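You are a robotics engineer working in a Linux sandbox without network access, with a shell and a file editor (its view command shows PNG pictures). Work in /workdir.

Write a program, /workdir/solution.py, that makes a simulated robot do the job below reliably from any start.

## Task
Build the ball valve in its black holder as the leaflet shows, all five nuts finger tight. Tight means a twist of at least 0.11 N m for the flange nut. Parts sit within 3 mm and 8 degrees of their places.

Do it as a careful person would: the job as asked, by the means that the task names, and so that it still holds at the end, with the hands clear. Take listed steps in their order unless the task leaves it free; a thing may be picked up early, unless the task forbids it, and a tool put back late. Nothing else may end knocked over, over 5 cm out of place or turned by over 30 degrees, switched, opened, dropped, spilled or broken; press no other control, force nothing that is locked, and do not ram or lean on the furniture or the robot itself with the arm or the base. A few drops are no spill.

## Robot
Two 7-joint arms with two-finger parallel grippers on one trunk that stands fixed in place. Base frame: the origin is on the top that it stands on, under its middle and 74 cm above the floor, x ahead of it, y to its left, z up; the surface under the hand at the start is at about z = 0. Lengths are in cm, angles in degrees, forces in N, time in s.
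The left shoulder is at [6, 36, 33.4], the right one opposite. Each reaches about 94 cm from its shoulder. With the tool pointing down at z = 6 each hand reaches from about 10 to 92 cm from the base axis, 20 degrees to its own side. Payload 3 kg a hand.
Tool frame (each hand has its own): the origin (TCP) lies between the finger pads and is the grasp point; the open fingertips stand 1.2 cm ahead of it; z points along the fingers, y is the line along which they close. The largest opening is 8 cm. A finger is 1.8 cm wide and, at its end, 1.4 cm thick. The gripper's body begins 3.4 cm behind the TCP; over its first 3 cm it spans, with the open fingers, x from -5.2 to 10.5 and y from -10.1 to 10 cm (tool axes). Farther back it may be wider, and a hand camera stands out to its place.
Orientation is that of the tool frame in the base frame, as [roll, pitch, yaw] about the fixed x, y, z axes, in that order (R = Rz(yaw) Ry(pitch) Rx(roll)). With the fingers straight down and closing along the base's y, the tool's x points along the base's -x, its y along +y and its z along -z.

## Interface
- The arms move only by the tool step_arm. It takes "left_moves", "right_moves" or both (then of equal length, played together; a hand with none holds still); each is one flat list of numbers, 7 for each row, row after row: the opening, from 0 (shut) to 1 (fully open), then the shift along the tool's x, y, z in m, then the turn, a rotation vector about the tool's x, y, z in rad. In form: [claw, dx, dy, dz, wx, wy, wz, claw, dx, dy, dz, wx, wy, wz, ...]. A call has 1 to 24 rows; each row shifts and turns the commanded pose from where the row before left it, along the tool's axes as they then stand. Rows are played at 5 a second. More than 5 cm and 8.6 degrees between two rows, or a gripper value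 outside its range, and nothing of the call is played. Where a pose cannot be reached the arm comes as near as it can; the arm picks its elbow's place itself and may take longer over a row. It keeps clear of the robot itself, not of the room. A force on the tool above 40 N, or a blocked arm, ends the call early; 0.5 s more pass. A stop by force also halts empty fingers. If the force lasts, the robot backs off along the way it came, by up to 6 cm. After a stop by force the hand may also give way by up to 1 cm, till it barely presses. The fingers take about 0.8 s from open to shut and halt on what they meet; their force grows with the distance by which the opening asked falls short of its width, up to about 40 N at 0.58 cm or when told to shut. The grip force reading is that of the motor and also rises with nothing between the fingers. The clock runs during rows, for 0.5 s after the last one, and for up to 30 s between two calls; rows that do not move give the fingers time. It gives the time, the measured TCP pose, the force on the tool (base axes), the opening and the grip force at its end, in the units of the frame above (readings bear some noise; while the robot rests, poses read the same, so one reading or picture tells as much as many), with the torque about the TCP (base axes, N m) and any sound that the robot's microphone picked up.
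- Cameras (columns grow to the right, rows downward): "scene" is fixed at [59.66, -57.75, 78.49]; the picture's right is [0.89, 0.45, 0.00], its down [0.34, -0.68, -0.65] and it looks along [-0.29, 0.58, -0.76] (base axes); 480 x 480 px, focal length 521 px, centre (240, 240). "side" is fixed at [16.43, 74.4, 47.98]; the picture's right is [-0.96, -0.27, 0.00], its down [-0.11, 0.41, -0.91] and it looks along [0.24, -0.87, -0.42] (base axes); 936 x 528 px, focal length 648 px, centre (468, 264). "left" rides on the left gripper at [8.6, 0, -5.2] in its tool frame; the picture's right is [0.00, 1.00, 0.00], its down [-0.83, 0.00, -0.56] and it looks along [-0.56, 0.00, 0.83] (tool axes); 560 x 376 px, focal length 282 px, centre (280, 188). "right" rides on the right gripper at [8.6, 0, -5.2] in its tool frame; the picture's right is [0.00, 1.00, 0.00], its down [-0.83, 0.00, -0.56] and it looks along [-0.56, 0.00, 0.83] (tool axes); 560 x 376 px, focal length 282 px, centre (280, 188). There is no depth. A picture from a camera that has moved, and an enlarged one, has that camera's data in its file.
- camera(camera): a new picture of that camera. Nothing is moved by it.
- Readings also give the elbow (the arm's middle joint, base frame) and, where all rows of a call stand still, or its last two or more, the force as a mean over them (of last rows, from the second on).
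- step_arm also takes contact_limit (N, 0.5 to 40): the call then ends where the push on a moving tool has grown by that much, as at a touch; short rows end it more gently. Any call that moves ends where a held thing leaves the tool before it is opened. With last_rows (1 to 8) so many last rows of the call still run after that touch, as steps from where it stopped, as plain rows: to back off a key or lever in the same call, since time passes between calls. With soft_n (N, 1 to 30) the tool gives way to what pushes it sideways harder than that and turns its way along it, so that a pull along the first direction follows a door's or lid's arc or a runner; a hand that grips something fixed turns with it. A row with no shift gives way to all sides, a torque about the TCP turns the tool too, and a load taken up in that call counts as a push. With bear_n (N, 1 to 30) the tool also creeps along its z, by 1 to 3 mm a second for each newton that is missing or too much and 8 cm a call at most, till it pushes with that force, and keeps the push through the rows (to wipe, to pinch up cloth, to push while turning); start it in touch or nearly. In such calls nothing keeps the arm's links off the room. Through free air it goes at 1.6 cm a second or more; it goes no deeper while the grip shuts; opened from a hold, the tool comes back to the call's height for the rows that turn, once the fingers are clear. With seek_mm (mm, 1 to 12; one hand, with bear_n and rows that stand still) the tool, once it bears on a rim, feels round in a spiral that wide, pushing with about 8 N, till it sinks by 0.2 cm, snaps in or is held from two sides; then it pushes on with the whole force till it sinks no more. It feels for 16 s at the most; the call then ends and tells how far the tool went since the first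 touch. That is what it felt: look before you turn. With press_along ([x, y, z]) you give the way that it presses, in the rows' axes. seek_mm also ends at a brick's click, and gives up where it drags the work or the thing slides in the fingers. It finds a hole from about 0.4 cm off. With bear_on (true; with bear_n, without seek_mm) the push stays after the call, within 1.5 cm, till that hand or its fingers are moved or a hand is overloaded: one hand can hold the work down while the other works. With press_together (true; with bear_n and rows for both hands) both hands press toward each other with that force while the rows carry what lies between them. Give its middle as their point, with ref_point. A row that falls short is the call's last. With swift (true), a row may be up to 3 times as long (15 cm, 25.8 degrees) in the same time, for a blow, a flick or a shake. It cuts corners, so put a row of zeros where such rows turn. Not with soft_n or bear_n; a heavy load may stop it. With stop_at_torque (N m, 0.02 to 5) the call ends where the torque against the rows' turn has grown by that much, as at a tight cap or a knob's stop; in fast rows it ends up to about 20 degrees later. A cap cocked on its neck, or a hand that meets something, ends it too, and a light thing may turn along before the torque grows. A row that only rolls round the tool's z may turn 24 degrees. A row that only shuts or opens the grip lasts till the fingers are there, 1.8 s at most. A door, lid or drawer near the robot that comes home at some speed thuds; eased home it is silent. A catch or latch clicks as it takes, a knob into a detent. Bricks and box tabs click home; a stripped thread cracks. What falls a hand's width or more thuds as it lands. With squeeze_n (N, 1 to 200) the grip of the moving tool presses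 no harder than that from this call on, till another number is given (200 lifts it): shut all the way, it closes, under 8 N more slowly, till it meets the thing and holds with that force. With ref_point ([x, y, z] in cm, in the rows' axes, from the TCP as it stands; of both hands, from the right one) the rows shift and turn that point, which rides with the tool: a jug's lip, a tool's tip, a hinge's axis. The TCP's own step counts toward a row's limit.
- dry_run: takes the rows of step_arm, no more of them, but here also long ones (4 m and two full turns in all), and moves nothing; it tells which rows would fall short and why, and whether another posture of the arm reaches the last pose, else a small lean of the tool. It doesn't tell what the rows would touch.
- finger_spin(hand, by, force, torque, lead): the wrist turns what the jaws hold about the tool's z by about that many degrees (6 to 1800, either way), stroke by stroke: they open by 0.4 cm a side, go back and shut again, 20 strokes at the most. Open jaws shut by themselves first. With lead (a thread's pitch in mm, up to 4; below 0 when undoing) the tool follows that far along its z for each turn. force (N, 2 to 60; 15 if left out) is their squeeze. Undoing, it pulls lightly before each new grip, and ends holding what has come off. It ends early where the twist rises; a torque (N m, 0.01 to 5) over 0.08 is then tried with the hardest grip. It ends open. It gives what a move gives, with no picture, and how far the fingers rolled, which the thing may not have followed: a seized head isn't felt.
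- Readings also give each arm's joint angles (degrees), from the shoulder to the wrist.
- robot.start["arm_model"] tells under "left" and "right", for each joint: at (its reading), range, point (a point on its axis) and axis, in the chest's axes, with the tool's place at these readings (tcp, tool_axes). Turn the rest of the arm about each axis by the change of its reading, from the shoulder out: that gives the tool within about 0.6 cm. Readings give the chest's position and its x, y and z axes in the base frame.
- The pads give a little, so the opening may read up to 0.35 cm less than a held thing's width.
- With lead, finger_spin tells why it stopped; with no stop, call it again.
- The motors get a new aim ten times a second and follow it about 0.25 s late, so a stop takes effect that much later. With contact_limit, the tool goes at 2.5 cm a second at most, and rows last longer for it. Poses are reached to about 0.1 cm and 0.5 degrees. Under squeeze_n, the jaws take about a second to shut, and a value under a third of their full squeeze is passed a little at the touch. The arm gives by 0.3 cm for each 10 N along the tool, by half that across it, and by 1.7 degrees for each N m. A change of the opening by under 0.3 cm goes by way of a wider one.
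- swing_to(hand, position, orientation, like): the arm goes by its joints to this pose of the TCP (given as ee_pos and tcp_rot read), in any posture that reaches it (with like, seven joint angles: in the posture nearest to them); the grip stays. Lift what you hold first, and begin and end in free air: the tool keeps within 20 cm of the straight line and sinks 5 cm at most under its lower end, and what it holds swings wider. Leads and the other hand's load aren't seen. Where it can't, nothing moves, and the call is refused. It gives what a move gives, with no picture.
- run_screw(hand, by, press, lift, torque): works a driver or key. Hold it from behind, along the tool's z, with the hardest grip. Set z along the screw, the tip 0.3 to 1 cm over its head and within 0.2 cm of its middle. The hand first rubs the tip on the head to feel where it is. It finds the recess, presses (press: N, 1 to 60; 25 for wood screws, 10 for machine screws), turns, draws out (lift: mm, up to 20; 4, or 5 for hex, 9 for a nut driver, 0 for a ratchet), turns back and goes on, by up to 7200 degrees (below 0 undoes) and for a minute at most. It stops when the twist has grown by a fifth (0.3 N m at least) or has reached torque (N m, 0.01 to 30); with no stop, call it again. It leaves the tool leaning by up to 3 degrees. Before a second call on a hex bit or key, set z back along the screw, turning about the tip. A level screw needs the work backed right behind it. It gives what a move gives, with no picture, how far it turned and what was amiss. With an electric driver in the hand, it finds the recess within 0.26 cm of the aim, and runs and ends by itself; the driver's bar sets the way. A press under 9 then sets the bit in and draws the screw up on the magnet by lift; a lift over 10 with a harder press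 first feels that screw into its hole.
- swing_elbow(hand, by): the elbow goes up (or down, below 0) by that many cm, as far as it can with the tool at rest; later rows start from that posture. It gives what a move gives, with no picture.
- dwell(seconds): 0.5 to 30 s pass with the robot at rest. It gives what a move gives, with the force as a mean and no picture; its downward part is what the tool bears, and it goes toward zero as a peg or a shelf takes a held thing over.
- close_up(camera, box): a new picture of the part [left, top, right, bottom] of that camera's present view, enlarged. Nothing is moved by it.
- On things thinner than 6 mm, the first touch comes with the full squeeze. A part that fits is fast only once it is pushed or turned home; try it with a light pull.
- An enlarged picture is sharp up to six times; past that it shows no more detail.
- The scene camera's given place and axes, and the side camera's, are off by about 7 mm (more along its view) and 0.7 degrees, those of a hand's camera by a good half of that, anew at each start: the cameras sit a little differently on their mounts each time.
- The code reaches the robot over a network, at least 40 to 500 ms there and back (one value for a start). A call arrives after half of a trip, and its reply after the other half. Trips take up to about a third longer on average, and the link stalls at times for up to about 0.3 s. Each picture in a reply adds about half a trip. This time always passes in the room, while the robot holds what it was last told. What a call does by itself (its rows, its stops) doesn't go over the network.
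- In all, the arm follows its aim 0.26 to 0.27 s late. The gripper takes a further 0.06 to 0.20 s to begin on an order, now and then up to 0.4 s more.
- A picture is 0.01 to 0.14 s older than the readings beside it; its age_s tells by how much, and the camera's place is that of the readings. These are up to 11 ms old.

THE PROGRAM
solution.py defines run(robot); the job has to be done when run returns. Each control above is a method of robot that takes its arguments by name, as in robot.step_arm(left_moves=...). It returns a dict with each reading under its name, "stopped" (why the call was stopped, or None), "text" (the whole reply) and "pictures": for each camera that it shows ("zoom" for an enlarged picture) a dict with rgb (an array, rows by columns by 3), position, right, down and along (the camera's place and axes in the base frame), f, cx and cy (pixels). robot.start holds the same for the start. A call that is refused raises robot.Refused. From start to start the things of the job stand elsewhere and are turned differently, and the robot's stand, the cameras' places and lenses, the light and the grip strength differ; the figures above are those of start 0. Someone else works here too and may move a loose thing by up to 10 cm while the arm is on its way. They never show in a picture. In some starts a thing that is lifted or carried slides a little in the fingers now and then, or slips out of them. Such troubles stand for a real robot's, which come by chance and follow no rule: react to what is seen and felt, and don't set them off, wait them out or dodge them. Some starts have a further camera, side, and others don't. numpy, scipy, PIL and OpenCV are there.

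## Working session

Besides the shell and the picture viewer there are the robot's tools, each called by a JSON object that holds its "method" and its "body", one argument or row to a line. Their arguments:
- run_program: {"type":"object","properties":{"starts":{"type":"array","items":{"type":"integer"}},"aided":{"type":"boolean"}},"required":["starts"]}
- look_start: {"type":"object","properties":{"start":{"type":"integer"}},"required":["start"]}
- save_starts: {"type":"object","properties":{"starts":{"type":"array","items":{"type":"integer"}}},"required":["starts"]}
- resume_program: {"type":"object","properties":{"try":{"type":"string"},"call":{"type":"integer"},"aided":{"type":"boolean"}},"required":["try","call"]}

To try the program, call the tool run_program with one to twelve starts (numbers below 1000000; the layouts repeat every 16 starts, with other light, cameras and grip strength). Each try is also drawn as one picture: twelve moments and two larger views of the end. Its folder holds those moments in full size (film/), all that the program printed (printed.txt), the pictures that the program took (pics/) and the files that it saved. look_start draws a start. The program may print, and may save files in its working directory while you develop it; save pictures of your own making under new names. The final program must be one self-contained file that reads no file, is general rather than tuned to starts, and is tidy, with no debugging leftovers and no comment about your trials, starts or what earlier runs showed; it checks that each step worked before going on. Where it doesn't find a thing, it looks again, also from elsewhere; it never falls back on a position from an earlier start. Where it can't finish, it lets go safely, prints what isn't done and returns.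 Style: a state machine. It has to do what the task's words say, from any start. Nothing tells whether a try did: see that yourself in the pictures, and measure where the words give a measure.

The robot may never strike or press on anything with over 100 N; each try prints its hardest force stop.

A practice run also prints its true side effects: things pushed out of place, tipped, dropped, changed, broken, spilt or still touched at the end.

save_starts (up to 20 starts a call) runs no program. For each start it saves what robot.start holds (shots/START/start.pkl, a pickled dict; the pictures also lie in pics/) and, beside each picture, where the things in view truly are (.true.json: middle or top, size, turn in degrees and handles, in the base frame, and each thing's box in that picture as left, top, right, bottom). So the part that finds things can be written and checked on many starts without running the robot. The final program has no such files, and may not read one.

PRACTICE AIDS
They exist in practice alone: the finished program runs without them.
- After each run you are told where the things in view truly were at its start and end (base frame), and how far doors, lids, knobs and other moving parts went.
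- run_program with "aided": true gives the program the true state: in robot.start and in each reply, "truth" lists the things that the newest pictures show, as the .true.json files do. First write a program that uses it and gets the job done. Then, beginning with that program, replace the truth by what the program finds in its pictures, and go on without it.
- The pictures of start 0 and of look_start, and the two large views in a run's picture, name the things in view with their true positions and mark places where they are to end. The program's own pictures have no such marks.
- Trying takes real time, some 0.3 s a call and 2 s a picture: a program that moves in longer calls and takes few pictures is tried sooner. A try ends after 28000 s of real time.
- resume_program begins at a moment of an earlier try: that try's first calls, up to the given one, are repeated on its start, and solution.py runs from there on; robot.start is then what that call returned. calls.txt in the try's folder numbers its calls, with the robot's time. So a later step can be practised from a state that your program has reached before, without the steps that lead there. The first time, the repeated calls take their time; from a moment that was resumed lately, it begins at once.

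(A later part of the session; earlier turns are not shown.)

```bash
cd /workdir && wc -l src/*.py
```

```text
    94 src/a_head.py
   223 src/b_shapes.py
   147 src/c_parts.py
   233 src/d_vision.py
   262 src/e_finding.py
    64 src/f_kinematics.py
    58 src/g_terrain.py
   195 src/h_arm.py
   286 src/i_bench.py
   256 src/j_grips.py
    87 src/k_nuts.py
   510 src/l_job.py
  2415 total
```

```bash
cd /workdir && cat src/j_grips.py
```

```text
# ---------------------------------------------------------------- grips

FINGERTIP = 1.2
HOVER = 4.5
STROKE = 60.0  # degrees that a nut is turned between two grips


@dataclass
class Pinch:
    """Where a part may be taken between the fingers, in the part's own frame."""
    centre: tuple
    width: float
    face: tuple  # half the level length and half the height of the faces that the pads meet
    depth: float  # how far the fingertips should reach past the centre
    slants: tuple  # pitches of the hand about the line along which the fingers close
    yaws: tuple = (0,)
    rolls: tuple = (0,)  # tilts of that line against the part
    asides: tuple = (0,)  # shifts of the hand across its pads
    cost: float = 0.0
    exact: bool = True  # if not, the part may shift as the pads close, and has to be laid down and taken anew
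    endwise: bool = False  # the fingers close along the part's axis


def either_way(*angles):
    return tuple(sorted({sign * angle for angle in angles for sign in (1, -1)}))


def toppled(centre, diameter, face, height, yaws=(0,)):
    """The pinches for a small round part that lies on its side or upside down."""
    return [Pinch(centre, diameter, face, 0.4, STEEP, yaws, asides=either_way(0, 0.4), cost=0.5, exact=False),
            Pinch((0, 0, 0), height, (0.4, 0.4 * diameter), 0.5, either_way(0, 15), yaws, either_way(0, 10),
                  cost=0.8, exact=False, endwise=True)]


LEVEL, LEANING = either_way(0, 4, 8, 12, 20), either_way(0, 10, 20, 30, 40)
STEEP = either_way(48, 56, 64, 72, 82, 100, 120, 135, 143)
ALL_ROUND = tuple(range(0, 180, 15))
PINCHES = {
    SEAT: [Pinch((0, 0, 1.5), 0.62, (1.2, 0.38), 0.6, LEANING, (90,)),
           Pinch((0, 0, 0.9), 3.8, (0.3, 0.5), 0.5, STEEP, cost=0.5, exact=False)],
    BALL: [Pinch((0, 0, 7.0), 0.81, (0.4, 0.45), 0.4, LEANING, (0, 90)),
           Pinch((0, 0, 5.4), 1.19, (0, 0.5), 0.5, either_way(35, 48, 56, 64, 72), ALL_ROUND, cost=0.8),
           Pinch((0, 0, 3.4), 1.19, (0, 0.5), 0.6, either_way(64, 82, 100), ALL_ROUND, cost=0.8, exact=False)],
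    THRUST_WASHER: [Pinch((0, 0, 0), 2.2, (0, 0.135), 0.45, LEVEL)],
    GASKET: [Pinch((x, 0, 0), 5.6, (0.5, 0.1), 0.5, LEVEL, rolls=either_way(0, 3, 6, 9, 12), cost=cost)
             for x, cost in ((3.0, 0), (2.4, 0.3), (1.5, 0.6), (0, 1))],
    BONNET: [Pinch((0, 0, 1.65), 2.8, (0, 0.6), 0.25, LEANING, ALL_ROUND)],
    NUT: [Pinch((0, 0, 0.05), 1.3, (0.35, 0.5), 0.25, LEANING),
          Pinch((0, 0, 0.05), 1.5, (0, 0.5), 0.25, LEANING, (30,), cost=0.5),
          Pinch((0, 0, 0.05), 1.5, (0, 0.5), 0.45, either_way(52, 56, 60, 64, 68, 72), (30,), cost=0.5),
          *toppled((0, 0, -0.55), 1.66, (0, 0), 1.18, (0, 30))],
    PACKING_RING: [Pinch((0, 0, 0), 2.0, (0, 0.37), 0.22, LEANING), *toppled((0, 0, 0), 2.0, (0, 0.37), 0.76)],
    BUSH: [Pinch((0, 0, 0.25), 2.73, (0, 0.37), 0.3, LEANING), *toppled((0, 0, 0.25), 2.73, (0, 0.37), 1.28)],
    LEVER: [Pinch((x, 0, 0), 1.93, (0.9, 0.26), 0.6, LEANING, (yaw,), rolls, cost=cost, exact=rolls == (0,))
            for x, yaw, cost in ((-2.8, 0, 0), (-1.6, 0, 0.5), (0, 0, 1), (-2.8, 180, 2))
            for rolls in ((0,), either_way(12, 24))],
    STEEL_WASHER: [Pinch((0, 0, 0), 2.15, (0, 0.1), 0.3, LEVEL)],
}


class Grip:
    """One pinch with one attitude of the hand.  tool is the hand's pose in the part's frame."""

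    def __init__(self, kind, pinch, yaw, slant, roll=0, aside=0):
        self.width, self.centre, self.exact = pinch.width, np.array(pinch.centre, float), pinch.exact
        self.cost = pinch.cost + abs(slant) / 90 + abs(roll) / 30 + abs(aside) / 2
        self.thin = 0 < pinch.face[1] < 0.15
        self.full_bite = min(2 * pinch.face[1], 0.6) or 0.45
        level = frame(pinch.centre) @ turn(Z, yaw) @ turn(X, 90 * pinch.endwise)
        self.faces = apply(level, [[(a * pinch.face[0], side * pinch.width / 2, b * pinch.face[1])
                                    for a in (-1, 0, 1) for b in np.linspace(-1, 1, 7)] for side in (1, -1)])
        steep = slant not in LEANING + LEVEL
        depth = pinch.depth + pinch.width / 2 * abs(np.sin(np.radians(roll)))
        aside += 0 if steep else 0.4 * np.clip(slant / 30, -1, 1)
        self.tool = level @ turn(X, roll) @ pointing(0, slant) @ shift(aside, 0, depth - FINGERTIP)
        away = -self.tool[:3, 2] if steep and not pinch.exact else level[:3, 2]
        opening = pinch.width * (1 + abs(roll) / 100) + 0.1
        fingers = Shape(finger_blocks(opening), 5.0)
        for _ in range(30):
            deeper = frame(-0.1 * away) @ self.tool
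            if max(fingers.depth(apply(inverse(deeper), kind.shape.rims[0])).max(),
                   kind.shape.depth(apply(deeper, finger_points(opening))).max()) < 0:
                break
            self.tool = frame(0.05 * away) @ self.tool

    def bite(self, held):
        """How deep the faces lie between the pads, as a share of a full bite.  held: the part in the tool's frame."""
        x, _, z = np.moveaxis(apply(held, self.faces), -1, 0)
        return min(np.minimum(0.9 - np.abs(x), FINGERTIP - z).max(1).min() / self.full_bite, 1.0)

    def centred(self, held):
        """The part's pose in the tool's frame once the pads have closed on it."""
        centre = apply(held, self.centre)
        squared = align(held[:3, :3] @ self.tool[:3, 1], Y)
        return frame(centre * [1, 0, 1]) @ squared @ frame(-centre) @ held


@functools.cache
def grips_of(kind):
    grips = [Grip(kind, pinch, *way) for pinch in PINCHES[kind]
             for way in itertools.product(pinch.yaws, pinch.slants, pinch.rolls, pinch.asides)]
    return [grip for grip in grips if grip.bite(inverse(grip.tool)) > 0.35]


@dataclass(eq=False)
class Reach:
    """A pose of the tool for picking or placing, and the pose of the part that goes with it."""
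    tool: np.ndarray
    part: np.ndarray
    cost: float
    lift: float  # how much higher the hand has to stay so as to touch nothing
    grip: Grip
    opening: float
    arm: Arm = None
    joints: np.ndarray = None

    @property
    def raised(self):
        return shift(z=self.lift) @ self.tool

    @property
    def held(self):
        return inverse(self.raised) @ self.part

    def like(self, other):
        return self.arm is other.arm and angle_between(self.tool[:3, 2], other.tool[:3, 2]) < 15 \
            and angle_of(inverse(self.tool) @ other.tool) < 50


def lean_cost(tools):
    return np.degrees(np.arccos(np.clip(-tools[:, 2, 2], -1, 1))) / 70


def pick_options(grip, poses, least_bite, terrain):
    """The ways to close this grip on a part; poses are all the same to the eye."""
    tools = poses @ grip.tool
    usable = (tools[:, 2, 2] < -0.6) & (np.abs(tools[:, 2, 1]) < 0.6)
    poses, tools, found = poses[usable], tools[usable], {}
    for spare, extra in ((0.6, 0.4), (1.4, 0.0)) if usable.any() else ():
        gaps = terrain.hand_gaps(tools, grip.width, grip.width + spare)
        lifts = np.maximum((-0.07 if grip.thin else 0.08) - gaps[:, 0], 0)
        costs = grip.cost + extra + lean_cost(tools) + (gaps[:, 1:] + lifts[:, None] < -0.02) @ [0.6, 0.2]
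        for k, (pose, tool, lift, cost) in enumerate(zip(poses, tools, lifts, costs)):
            option = Reach(tool, pose, cost, lift, grip, grip.width + spare)
            bite = grip.bite(option.held)
            option.cost += 2.5 * (1 - bite)
            if bite > least_bite and (k not in found or option.cost < found[k].cost):
                found[k] = option
    return list(found.values())


def place_options(grip, held, goals, terrain):
    """The ways to bring the held part to one of the goals, or to just above it."""
    tools = goals.poses @ inverse(held)
    usable = (tools[:, 2, 2] < -0.3) & (np.abs(tools[:, 2, 1]) < 0.6)
    poses, tools = goals.poses[usable], tools[usable]
    if not usable.any():
        return []
    lifts = np.maximum(0.1 - terrain.hand_gaps(tools, grip.width, grip.width + 0.8), 0)
    tight = lifts[:, 1] > goals.drop
    chosen = np.where(tight, lifts[:, 0], lifts[:, 1])
    costs = 0.4 * tight + 0.15 * (lifts[:, 2] > goals.drop) + 0.6 * chosen / goals.drop + 0.5 * lean_cost(tools)
    return [Reach(tool, pose, cost, lift, grip, grip.width + 0.8)
            for tool, pose, cost, lift in zip(tools, poses, costs + goals.costs[usable], chosen) if lift <= goals.drop]


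def reachable(arm, options, above):
    """Those of the options that the arm reaches, also from so far above, with their postures; the best first."""
    if not options:
        return []
    tools = np.array([option.raised for option in options])
    joints, margins = arm.postures(np.concatenate([tools, shift(z=above) @ tools]))
    joints, margins = joints[:len(tools)], margins.reshape(2, -1).min(0)
    costs = 0.06 * np.maximum(18 - margins, 0) + 0.06 * np.abs(joints - arm.joints).max(1)
    found = [replace(option, cost=option.cost + cost, arm=arm, joints=posture)
             for option, cost, posture, margin in zip(options, costs, joints, margins) if margin > 4]
    return cheapest(found)


def cheapest(options, count=None):
    return sorted(options, key=lambda option: option.cost)[:count]


def diverse(options, count):
    """The best options, passing over those that are much like a better one."""
    chosen = []
    for option in cheapest(options):
        if len(chosen) < count and not any(option.like(other) for other in chosen):
            chosen.append(option)
    return chosen


def plan(bench, grips, poses, least_bite, goals, terrain):
    """Ways to pick a part from which the same arm can bring it to one of the goals, the best first."""
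    choices, plans = [], []
    for grip in grips:
        picks = cheapest(pick_options(grip, poses, least_bite, terrain))
        places = cheapest(place_options(grip, picks[0].held, goals, terrain), 40) if picks else []
        if places:
            choices.append((picks[0].cost + places[0].cost, picks, places))
    for least, picks, places in sorted(choices, key=lambda choice: choice[0]):
        if plans and least > cheapest(plans)[0].cost + (-0.2 if len(diverse(plans, 6)) == 6 else 1.0):
            break
        for arm in bench.arms:
            starts = reachable(arm, picks, 10)
            ends = reachable(arm, places, 8) if starts else []
            for start in starts if ends else []:
                onward = min(end.cost + 0.08 * np.abs(end.joints - start.joints).max() for end in ends)
                plans.append(replace(start, cost=start.cost + onward + bench.awkwardness(arm, start.part[:3, 3])))
    return diverse(plans, 6)


def free_options(bench, options, point):
    """The options that an arm which is not steadying the lever reaches, the best first."""
    return cheapest([replace(option, cost=option.cost + bench.awkwardness(arm, point))
                     for arm in bench.arms if not arm.steadying for option in reachable(arm, options, 10)])


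def spin_options(bench, nut, home):
    """Upright poses of the hand round a nut that is home, from which it can roll half a stroke either way."""
    grip, terrain, options = cheapest(grips_of(NUT))[0], bench.terrain(without=NUT.shape), []
    rolls = np.array([turn(Z, roll) for roll in np.linspace(-0.6, 0.7, 7) * STROKE])
    for yaw in range(0, 360, 10):
        tool = home @ turn(Z, yaw) @ grip.tool
        gaps = terrain.hand_gaps(tool @ rolls, 1.3, 2.1).min(0)
        if gaps[0] > 0:
            behind_stem = angle_between(tool[:2, 0], (bench.holder - home)[:2, 3]) < 45 and home[2, 3] < 10
            cost = (gaps[1:] < 0) @ [1.0, 0.3] + 0.4 * behind_stem
            options.append(Reach(tool, home, cost, max(nut[2, 3] - home[2, 3], 0), grip, 2.1))
    return diverse([option for option in free_options(bench, options, nut[:3, 3])
                    if option.arm.chain.margin(option.joints, 6) > STROKE], 4)


def squaring_options(bench, ball):
    """Ways to take the square of the stem, above the gland bush."""
    terrain, options = bench.terrain(without=BALL.shape), []
    for yaw, slant in itertools.product(range(0, 360, 90), either_way(0, 10, 20)):
        grip = Grip(BALL, PINCHES[BALL][0], yaw, slant)
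        lift = max(0.15 - terrain.hand_gaps(ball[None] @ grip.tool, 0.8, 2.4)[0, 0], 0)
        if lift < 0.4:
            options.append(Reach(ball @ grip.tool, ball, grip.cost + lift, lift, grip, 2.4))
    return diverse(free_options(bench, options, ball[:3, 3]), 4)


def steadying_options(bench, lever):
    """Ways to set the fingers as a fork round the lever's end, which leave room for the other hand above the stem."""
    terrain, options = bench.terrain(without=LEVER.shape), []
    for (yaw, side), slant, skew in itertools.product(((0, 1), (180, -1)), (25, 35, 45, 55, 65), either_way(0, 15, 25)):
        width = 1.93 + 2.3 * np.tan(np.radians(abs(skew))) / np.cos(np.radians(slant))
        grip = Grip(LEVER, Pinch((2.7, 0, 0), width, (0.9, 0.26), 1.2, ()), yaw + skew, side * slant)
        if terrain.hand_gaps(lever[None] @ grip.tool, width + 2)[0, 2] > 0:
            cost = abs(slant - 55) / 30 + abs(skew) / 20 + 0.5 * (side > 0)
            options.append(Reach(lever @ grip.tool, lever, cost, 0.0, grip, width + 2))
    return reachable(max(bench.arms, key=lambda arm: arm.base @ lever[:3, 0]), options, 12)[:8]
```

```bash
cd /workdir && cat src/l_job.py
```

```text
# ---------------------------------------------------------------- the job


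@dataclass(eq=False)
class Step:
    """One part of the leaflet.  The heights are counted from its place, which is in the holder's frame."""
    kind: Kind
    place: np.ndarray
    entry: float  # where it first meets what guides it
    release: float  # from where it finds home by itself
    on_stem: bool = False


def lever_place(yaw=0.0, sag=0.0):
    """The lever on the stem.  Till its nut is tight, its end hangs down by some degrees."""
    return turn(Z, yaw) @ shift(z=11.05 + 0.02 * sag) @ turn(Y, sag) @ shift(x=-HUB)


STUD_NUTS = [Step(NUT, shift(*stud, 7.98), 1.35, 0.95) for stud in STUDS]
STEPS = [
    Step(SEAT, shift(-1.9, 0, 4), 4.15, 1.9),
    Step(SEAT, shift(1.9, 0, 4), 4.15, 1.9),
    Step(BALL, shift(z=4), 5.0, 0.3),
    Step(THRUST_WASHER, shift(z=6.0), 7.35, 4.3, True),
    Step(GASKET, shift(z=6.4), 2.45, 1.5),
    Step(BONNET, shift(z=7.3), 6.65, 1.5, True),
    *STUD_NUTS,
    Step(PACKING_RING, shift(z=8.87), 4.7, 1.5, True),
    Step(BUSH, shift(z=9.9), 3.95, 0.6, True),
    Step(LEVER, lever_place(), 2.65, 0.35, True),
    Step(STEEL_WASHER, shift(z=11.7), 1.6, 1.1, True),
    Step(NUT, shift(z=12.4), 1.4, 1.0, True),
]
STEM_TOP = 13.15
SAGS = (0, 3.5, 7)
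LEVER_YAW = 2.5  # the last nut drags the stem clockwise through the play in the lever's hole; this evens that out
SETBACKS = 12  # how often one step may go wrong


class Job:
    """The state machine.  Each state does one thing, checks it and returns the next state."""

    def __init__(self, robot):
        self.todo = list(STEPS)
        self.bench = Bench(robot, [step.kind for step in STEPS])
        self.setbacks = 0
        self.spot = None  # where the present part lies
        self.passed = []  # spots whose parts could not be taken
        self.tried = []  # ways of taking it that failed
        self.arm = self.grip = None
        self.held = None  # the part's pose in the tool's frame
        self.placing = self.twin = None  # how the hand will put it in
        self.placed = None  # where it was seen after that
        self.doubtful = []  # the stud nuts that may have eased since they were tightened
        self.rounds = 0  # how many of them have been tried again
        self.squared = False  # whether the stem is known to stand along the pipe

    @property
    def step(self):
        return self.todo[0]

    @property
    def kind(self):
        return self.step.kind

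    def run(self):
        state = self.orient
        while state:
            state = self.advance(state)

    def advance(self, state):
        try:
            state = state()
        except Exception as trouble:
            print(f"{self.kind.name if self.todo else 'at the end'}: {trouble}")
            self.setbacks += 1
            state = self.recover
        return self.give_up if state and self.setbacks > SETBACKS else state

    def next_state(self):
        if not self.bench.calibrated:
            return self.orient
        if self.held is not None:
            return self.put_down
        if self.placed is not None:
            return self.inspect
        if self.doubtful:
            return self.go_round
        if not self.todo:
            return self.finish
        return self.square_up if self.kind is LEVER and not self.squared else self.find

    # ------------------------------------------------------------ states

    def orient(self):
        self.bench.find_fixtures()
        return self.survey

    def survey(self):
        """Note where the parts lie.  The ball is tall, so its place has to be known exactly from the start."""
        self.bench.note_racks()
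        self.bench.survey()
        self.bench.find(BALL)
        return self.find

    def find(self):
        others = [spot for spot in self.bench.spots if spot.kind is self.kind and spot not in self.passed]
        self.spot = self.bench.find(self.kind, self.passed if others else [])
        return self.pick

    def pick(self):
        """Take the part in a grip that lets it be put in or, failing that, be laid somewhere better."""
        bench, kind, refused = self.bench, self.kind, []
        for options, onward in self.ways_to_pick():
            options = [option for option in options if not any(map(option.like, refused))]
            options.sort(key=lambda option: sum(map(option.like, self.tried)))
            if reach := self.approach(options, self.goal(0)[:3, 3]):
                break
            refused += options
        else:
            self.passed.append(self.spot)
            raise Trouble("it cannot be reached")
        view = bench.close_view(self.arm, apply(reach.part, reach.grip.centre), min(2 * kind.reach + 2, 10))
        part = fit(kind.shape, reach.part, self.spot.views + [view], (0.1, 0.1, 0.05, 2, 2, 3), (0.2, 0.12, 0.07, 0.05))
        if merit(kind, part, [view]) < 0.6:
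            raise Trouble("it has moved")
        self.tried.append(reach)
        self.close_on(reach, part)
        bench.spots, self.placed = [spot for spot in bench.spots if spot is not self.spot], None
        self.haul(shift(z=2) @ self.arm.aim, step=0.5)
        self.haul(shift(z=HOVER - 2) @ self.arm.aim)
        self.measure_held()
        self.tried = []
        return onward

    def carry(self):
        """Bring the part to just above its place."""
        terrain = self.bench.terrain()
        options = place_options(self.grip, self.held, self.goals(), terrain)
        for option in diverse(reachable(self.arm, options, self.step.entry + 3), 4):
            self.placing, self.twin = option, inverse(self.goal(0)) @ option.part
            if self.bring(self.tool(self.step.entry + 1.3), self.tool(option.lift), option.joints, terrain):
                break
        else:
            raise Trouble("its place cannot be reached")
        if self.measure_held():
            self.setbacks += 1
            return self.carry
        return self.insert

    def insert(self):
        """Lower the part onto or into its place, and let go."""
        arm, step = self.arm, self.step
        nudges = [(0, 0), (0, 0)] + [radius * n for radius in (0.08, 0.16) for n in hexagon(1).normals]
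        for attempt, nudge in enumerate(nudges):
            if step.on_stem:
                self.measure_stem([self.bench.close_view(arm, apply(self.bench.holder, [0, 0, 11.5]), 5)])
            heights = [step.entry + 0.65, step.entry + 0.35, *np.linspace(step.entry + 0.1, self.placing.lift + 0.03, 5)]
            way = [shift(*nudge) @ self.tool(height) for height in heights]
            if not arm.move(way[0], step=0.25, contact_limit=4) and not arm.home_in(way[1], step=0.15, contact_limit=4):
                arm.home_in(*way[2:], step=0.15, contact_limit=4)
            self.check_grip()
            if attempt in ((0, 1, 2) if step.kind is NUT else (1,)) and not self.grip.thin and not self.is_in():
                arm.feel_in()
                self.check_grip()
            if self.is_in():
                self.placed = arm.pose @ self.held
                self.let_go(self.placing.opening)
                return self.check
            self.haul(at_height(arm.aim, self.tool(step.entry + 1.3)[2, 3]), step=0.5)
            if self.measure_held():
                self.setbacks += 1
                return self.carry
        self.squared = False
        raise Trouble("it does not go in")

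    def check(self):
        """Draw back and see where the part has come to rest."""
        point, views = apply(self.goal(0), self.kind.focus), []
        for rise in (6, 10):
            self.arm.move(shift(z=rise) @ self.arm.aim)
            views.append(self.bench.close_view(self.arm, point + 2.5 * Z * (point[2] < 10), 10))
        return self.inspect(views)

    def inspect(self, views=()):
        """Look at the part's place, from further sides while there is doubt."""
        bench, kind, views = self.bench, self.kind, list(views)
        point, worth, home = apply(self.goal(0), kind.focus), 0.0, False
        for arm in [self.arm] * 5 + [bench.other(self.arm)] * 2:
            if len(views) > 1:
                self.measure_stem(views)
                self.placed, worth = self.seek_placed(views)
                home = self.height(self.placed) < (self.step.release + 0.15 if kind is NUT else 0.22) \
                    and tilt_of(self.placed) < 11
            if len(views) > 4 or len(views) > 2 and home and worth > 0.7 or home and worth > 0.8:
                break
            if view := bench.look(arm, point + 2.5 * Z * (point[2] < 10), 12, views):
                views.append(bench.blocked(view))
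        if worth > 0.6 and home:
            return self.tick_off if kind is not NUT else self.steady if self.step.on_stem else self.screw
        self.squared = False
        if worth <= 0.6:
            self.placed = None
            bench.survey(point)
            raise Trouble("it is not in its place")
        self.spot = Spot(self.placed[:3, 3], {kind: (self.placed, worth)}, views)
        self.setbacks += 1
        return self.pick

    def square_up(self):
        """Turn the ball along the pipe by the square of its stem, so that the lever will fit."""
        bench, yaw = self.bench, self.stem_yaw()
        if reach := self.approach(squaring_options(bench, self.ball)):
            self.arm.sink_to(reach.raised)
            self.arm.set_opening(0)
            gripped = abs(self.arm.opening - reach.grip.width) < 0.12
            if gripped:
                self.swivel(-yaw)
                bench.built[BALL.shape] = [bench.holder @ turn(Z, -yaw) @ inverse(bench.holder) @ self.ball]
            self.arm.set_opening(reach.opening)
            self.arm.move(shift(z=HOVER) @ self.arm.aim)
            if not gripped:
                raise Trouble("the square of the stem was missed")
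        self.squared = True
        return self.find

    def steady(self):
        """Keep the lever along the pipe with one hand, so that the stem cannot turn with its nut."""
        self.fork_lever(self.measure_lever())
        return self.screw

    def screw(self):
        home = self.goal(0)
        if self.step.on_stem:
            home[:2, 3] = (home + self.placed)[:2, 3] / 2
        self.placed = self.fasten(self.placed, home).nut
        if self.step is STUD_NUTS[-1]:
            self.doubtful = [0, 1, 2]
        return self.tick_off

    def go_round(self):
        """Tightening one stud nut eases the others, so go round till each bears its twist without giving."""
        nuts, index = self.bench.built[NUT.shape], self.doubtful[0]
        spanner = self.fasten(nuts[index], self.bench.holder @ STUD_NUTS[index].place)
        nuts[index] = spanner.nut
        self.rounds += 1
        self.doubtful.pop(0)
        if spanner.given > 7 and self.rounds < 8:
            self.doubtful = [(index + k) % 4 for k in (1, 2, 3)]
        return self.next_state()

    def put_down(self):
        """Lay the part on an open stretch of the table, upright if the grip allows."""
        bench, arm = self.bench, self.arm
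        terrain = bench.terrain()
        options = place_options(self.grip, self.held, bench.resting_places(self.kind, arm, terrain), terrain)
        for option in diverse(reachable(arm, cheapest(options, 150), 6), 4):
            low = shift(z=0.03) @ option.raised
            if self.bring(shift(z=1.5) @ low, low, option.joints, terrain):
                self.haul(low, step=0.2, contact_limit=4)
                self.let_go(option.opening)
                bench.spots.append(Spot(option.part[:3, 3], {self.kind: (option.part, 1.5)}))
                self.setbacks += 1
                return self.next_state()
        raise Trouble("there is no place to lay it")

    def tick_off(self):
        self.bench.built.setdefault(self.kind.shape, []).append(self.placed)
        self.bench.wanted.remove(self.kind)
        self.bench.chart()
        self.todo.pop(0)
        self.setbacks, self.passed, self.placed = 0, [], None
        return self.next_state()

    def recover(self):
        self.free_lever()
        return self.next_state()

    def finish(self):
        """Let go of the lever, see that it lies along the pipe and take the hands away."""
        self.free_lever()
        yaw = self.measure_lever()
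        if abs(yaw - LEVER_YAW) > 3:
            self.fork_lever(yaw)
            raise Trouble("the lever had to be set straight")
        self.withdraw()
        print("The valve is built.")

    def give_up(self):
        """Lay down what is held, take the hands away and say what is left."""
        for action in (self.free_lever, self.put_down, self.lower_and_release, self.withdraw):
            if self.held is not None or action in (self.free_lever, self.withdraw):
                    action()
        left = ["the stud nuts' last tightening"] * bool(self.doubtful) + [step.kind.name for step in self.todo]
        print("Not done:", ", ".join(left or ["setting the lever along the pipe"]))

    # ------------------------------------------------------------ places

    @property
    def ball(self):
        return self.bench.built[BALL.shape][0]

    def stem_yaw(self):
        return wrap(yaw_of(self.ball) - yaw_of(self.bench.holder), 180)

    def goal(self, height):
        """The pose that the part should have at this height above its place."""
        holder, step = self.bench.holder, self.step
        pose = shift(z=height) @ holder @ step.place
        if not step.on_stem:
            return pose
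        along = min(step.kind.lowest(pose), STEM_TOP) - self.ball[2, 3]
        lean = (apply(self.ball, along * Z) - holder[:3, 3]) * [1, 1, 0]
        return frame(lean * (np.clip((height - 2.5) / 2, 0, 1) if step.kind is BONNET else 1)) @ pose

    def goals(self):
        return Goals(self.goal(0) @ np.array(self.kind.twins), np.zeros(len(self.kind.twins)), self.step.release)

    def tool(self, height):
        return self.goal(height) @ self.twin @ inverse(self.held)

    def height(self, part):
        return (apply(part, self.kind.focus) - apply(self.goal(0), self.kind.focus))[2]

    def is_in(self):
        return self.height(self.arm.pose @ self.held) < self.step.release + 0.15

    def ways_to_pick(self):
        """Lists of ways to pick the part, each with the state that follows; firm grips come first."""
        bench, kind = self.bench, self.kind
        terrain, poses = bench.terrain(self.spot), self.spot.pose @ np.array(kind.twins)
        exact = [grip for grip in grips_of(kind) if grip.exact]
        for least_bite in (0.6, 0.35):
            yield plan(bench, exact, poses, least_bite, self.goals(), terrain), self.carry
            rests = bench.resting_places(kind, bench.arms_for(self.spot.point)[0], terrain)
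            yield plan(bench, grips_of(kind), poses, least_bite, rests, terrain), self.put_down

    # ------------------------------------------------------------ moves

    def approach(self, options, *points):
        """Go to hover over the first of the options that an arm really reaches."""
        for option in options:
            self.bench.use(option.arm, option.tool[:3, 3], *points)
            self.arm, self.grip = option.arm, option.grip
            if self.arm.get_above(option.raised, option.joints):
                self.arm.claw = min(option.opening, WIDE_OPEN)
                if not self.arm.move(shift(z=HOVER) @ option.raised):
                    return option
        return None

    def close_on(self, reach, part):
        arm = self.arm
        tool = shift(z=reach.lift) @ part @ inverse(reach.part) @ reach.tool
        arm.sink_to(tool)
        if arm.pose[2, 3] > tool[2, 3] + 0.3:
            raise Trouble("the fingers met something")
        arm.set_opening(0)
        if abs(arm.opening - reach.grip.width + 0.1) > 0.3:
            arm.set_opening(reach.opening)
            raise Trouble("the grip missed")
        self.held = reach.grip.centred(inverse(arm.pose) @ part)

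    def haul(self, *poses, **options):
        """Move with the part in hand."""
        stopped = self.arm.move(*poses, **options)
        self.check_grip()
        return stopped

    def check_grip(self):
        if self.arm.opening < 0.3:
            point = self.arm.pose[:3, 3]
            self.let_go(WIDE_OPEN)
            self.bench.survey(point)
            raise Trouble("it slipped out")

    def bring(self, hover, low, joints, terrain):
        """Carry the part to the hovering pose, no higher than it has to go, if the low pose is in reach from there."""
        arm = self.arm
        self.bench.use(arm, hover[:3, 3])
        way = arm.chain.forward(np.linspace(arm.joints, arm.chain.solve(hover[None], joints[None])[0][0], 61))[0]
        way[0], way[-1] = arm.aim, hover
        load = apply(self.held, np.vstack([self.kind.shape.hull, self.kind.shape.rims[0]]))
        gaps = np.minimum(terrain.hand_gaps(way, self.grip.width), terrain.gaps(way, load))[:, 2]
        needed = ndimage.maximum_filter1d(way[:, 2, 3] - gaps + 2, 9)
        needed[0], needed[-1] = max(needed[0], way[0, 2, 3]), max(needed[-1], hover[2, 3])
        heights = np.maximum.accumulate(needed)
        path = [at_height(pose, z) for pose, z in zip(way[::4], heights[::4])]
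        if heights.max() < 2 * CRUISE and arm.can_move(*path, low):
            return not self.haul(*path, hover)
        arrived = arm.get_above(low, joints)
        self.check_grip()
        return arrived and not self.haul(hover)

    def let_go(self, opening):
        self.arm.set_opening(opening)
        self.held = None

    def lower_and_release(self):
        gap = self.bench.terrain().gaps(self.arm.aim[None], apply(self.held, self.kind.shape.hull))[0, 0]
        self.arm.move(shift(z=0.2 - gap) @ self.arm.aim, step=0.25, contact_limit=4)
        self.let_go(self.grip.width + 1)

    def withdraw(self):
        for arm in sorted(self.bench.arms, key=lambda arm: arm is not self.bench.active):
            if arm.parked is None:
                arm.park(arm.base + 50 * X)

    def swivel(self, degrees):
        """Turn the hand about the stem."""
        holder = self.bench.holder
        turns = [holder @ turn(Z, part) @ inverse(holder) for part in np.linspace(0, degrees, 2 + int(abs(degrees) / 4))]
        if self.arm.move(*[change @ self.arm.aim for change in turns[1:]], step=0.7, turn_step=4):
            raise Trouble("the stem does not turn")

    def fork_lever(self, yaw):
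        """Set the fingers loosely round the lever's end, which must stay free to rise, and turn it along the pipe."""
        bench = self.bench
        reach = self.approach(steadying_options(bench, bench.holder @ lever_place(yaw, SAGS[1])))
        if reach is None:
            raise Trouble("the lever cannot be held")
        self.arm.steadying = True
        if self.arm.sink_to(reach.tool):
            raise Trouble("the fingers met the lever")
        self.arm.set_opening(reach.grip.width + 0.25)
        self.swivel(LEVER_YAW - yaw)
        bench.built[LEVER.shape] = [bench.holder @ lever_place(LEVER_YAW, SAGS[1])]
        bench.chart()

    def free_lever(self):
        for arm in self.bench.arms:
            if arm.steadying:
                arm.set_opening(arm.claw + 2)
                arm.steadying = False
                self.bench.chart()
                arm.move(shift(z=HOVER) @ arm.aim, step=1.5)

    def fasten(self, nut, home):
        reach = self.approach(spin_options(self.bench, nut, home))
        if reach is None:
            raise Trouble("the fingers cannot get at the nut")
        spanner = Spanner(self.bench, reach, nut)
        spanner.fasten()
        return spanner

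    # ------------------------------------------------------------ measuring

    def measure_held(self):
        """See whether the part has slid or tipped between the fingers; follow it and say so if it has."""
        kind, tool = self.kind, self.arm.pose
        before = tool @ self.held
        view = self.bench.close_view(self.arm, apply(before, kind.focus) - 0.4 * Z, min(2 * kind.reach + 3, 12))
        after = slid(kind, before, apply(before, self.grip.centre), tool[:3, 1], view)
        if after is before or apply(inverse(tool) @ after, kind.shape.hull)[:, 2].min() > FINGERTIP:
            return False
        self.held = inverse(tool) @ after
        if support(kind.shape, after, [view], 0.06) < 0.7 * kind.clarity:
            raise Trouble("it has shifted in the fingers")
        return True

    def measure_stem(self, views):
        """Follow the ball, which is free to turn and to lean a little."""
        bench = self.bench
        if BALL.shape in bench.built:
            load = [] if self.held is None else [(self.kind.shape, self.arm.pose @ self.held)]
            upright = bench.holder @ shift(z=4) @ turn(Z, self.stem_yaw())
            spread = (0.03, 0.03, 0.02, 1.5, 1.5, 0 if self.squared else 3 if BONNET.shape in bench.built else 15)
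            clear = [view.without(BALL.shape, load) for view in views]
            bench.built[BALL.shape] = [fit(BALL.shape, self.ball, clear, spread, (0.2, 0.12, 0.07, 0.05, 0.04), upright)]

    def measure_lever(self):
        """Look at the lever on the stem and return its turn from the pipe."""
        bench, views = self.bench, []
        middle = apply(bench.holder @ lever_place(), -2 * X)
        for arm in [bench.active] * 2 + [bench.other(bench.active)] * 2:
            if view := bench.look(arm, middle, 17, views):
                views.append(bench.blocked(view).without(LEVER.shape))
            if len(views) > 1:
                poses = [bench.holder @ lever_place(yaw, sag) for yaw in np.arange(-45, 46, 1.5) for sag in SAGS]
                found = [pose for _, pose in search(LEVER.shape, poses, views, grid(0, 1), LEVER.grain)[:3]]
                lever, worth = best_fit(LEVER, found, views, (0.1, 0.15, 0.15, 1, 2, 1))
                if worth > 0.7:
                    bench.built[LEVER.shape] = [lever]
                    return yaw_of(inverse(bench.holder) @ lever)
        raise Trouble("the lever is not to be seen")

    def seek_placed(self, views):
        """The pose of the part that has been let go, at home unless it is plainly higher, and its merit."""
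        kind, goal = self.kind, self.goal(0)
        poses = [goal @ turn(Z, yaw) for yaw in (range(0, 60, 10) if kind is NUT else [0])]
        if kind is LEVER:
            poses = [goal @ inverse(lever_place()) @ lever_place(yaw, sag) for yaw in range(-9, 10, 3) for sag in SAGS]
        offsets = grid(0.1, 0.1, np.arange(0, self.step.entry + 0.5, 0.1))
        low, high = ([pose for _, pose in search(kind.shape, poses, views, each, kind.grain)[:2]]
                     for each in (grid(0, 1), offsets))
        home = best_fit(kind, low, views, (0.05, 0.05, 0.04, 1, 1, 3))
        elsewhere = best_fit(kind, high, views, (0.05, 0.05, 0.15, 3, 3, 6))
        best = elsewhere if elsewhere[1] > home[1] + 0.08 else home
        if best[1] < 0.75 and len(views) > 2:
            askew = [goal @ frame(kind.focus) @ turn(axis, tilt) @ shift(*-np.array(kind.focus))
                     for tilt in (7, 14, 21, 28) for axis in circle(2).sample(0.8)[1] @ np.eye(2, 3)]
            offsets = grid(0.4, 0.2, np.arange(0.2, self.step.entry + 1, 0.2))
            found = [pose for _, pose in search(kind.shape, askew, views, offsets, 1.5 * kind.grain)[:4]]
            tipped = best_fit(kind, found, views, (0.2, 0.2, 0.2, 5, 5, 6))
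            best = tipped if tipped[1] > max(best[1] + 0.15, 0.75) else best
        return best


def run(robot):
    Job(robot).run()
```

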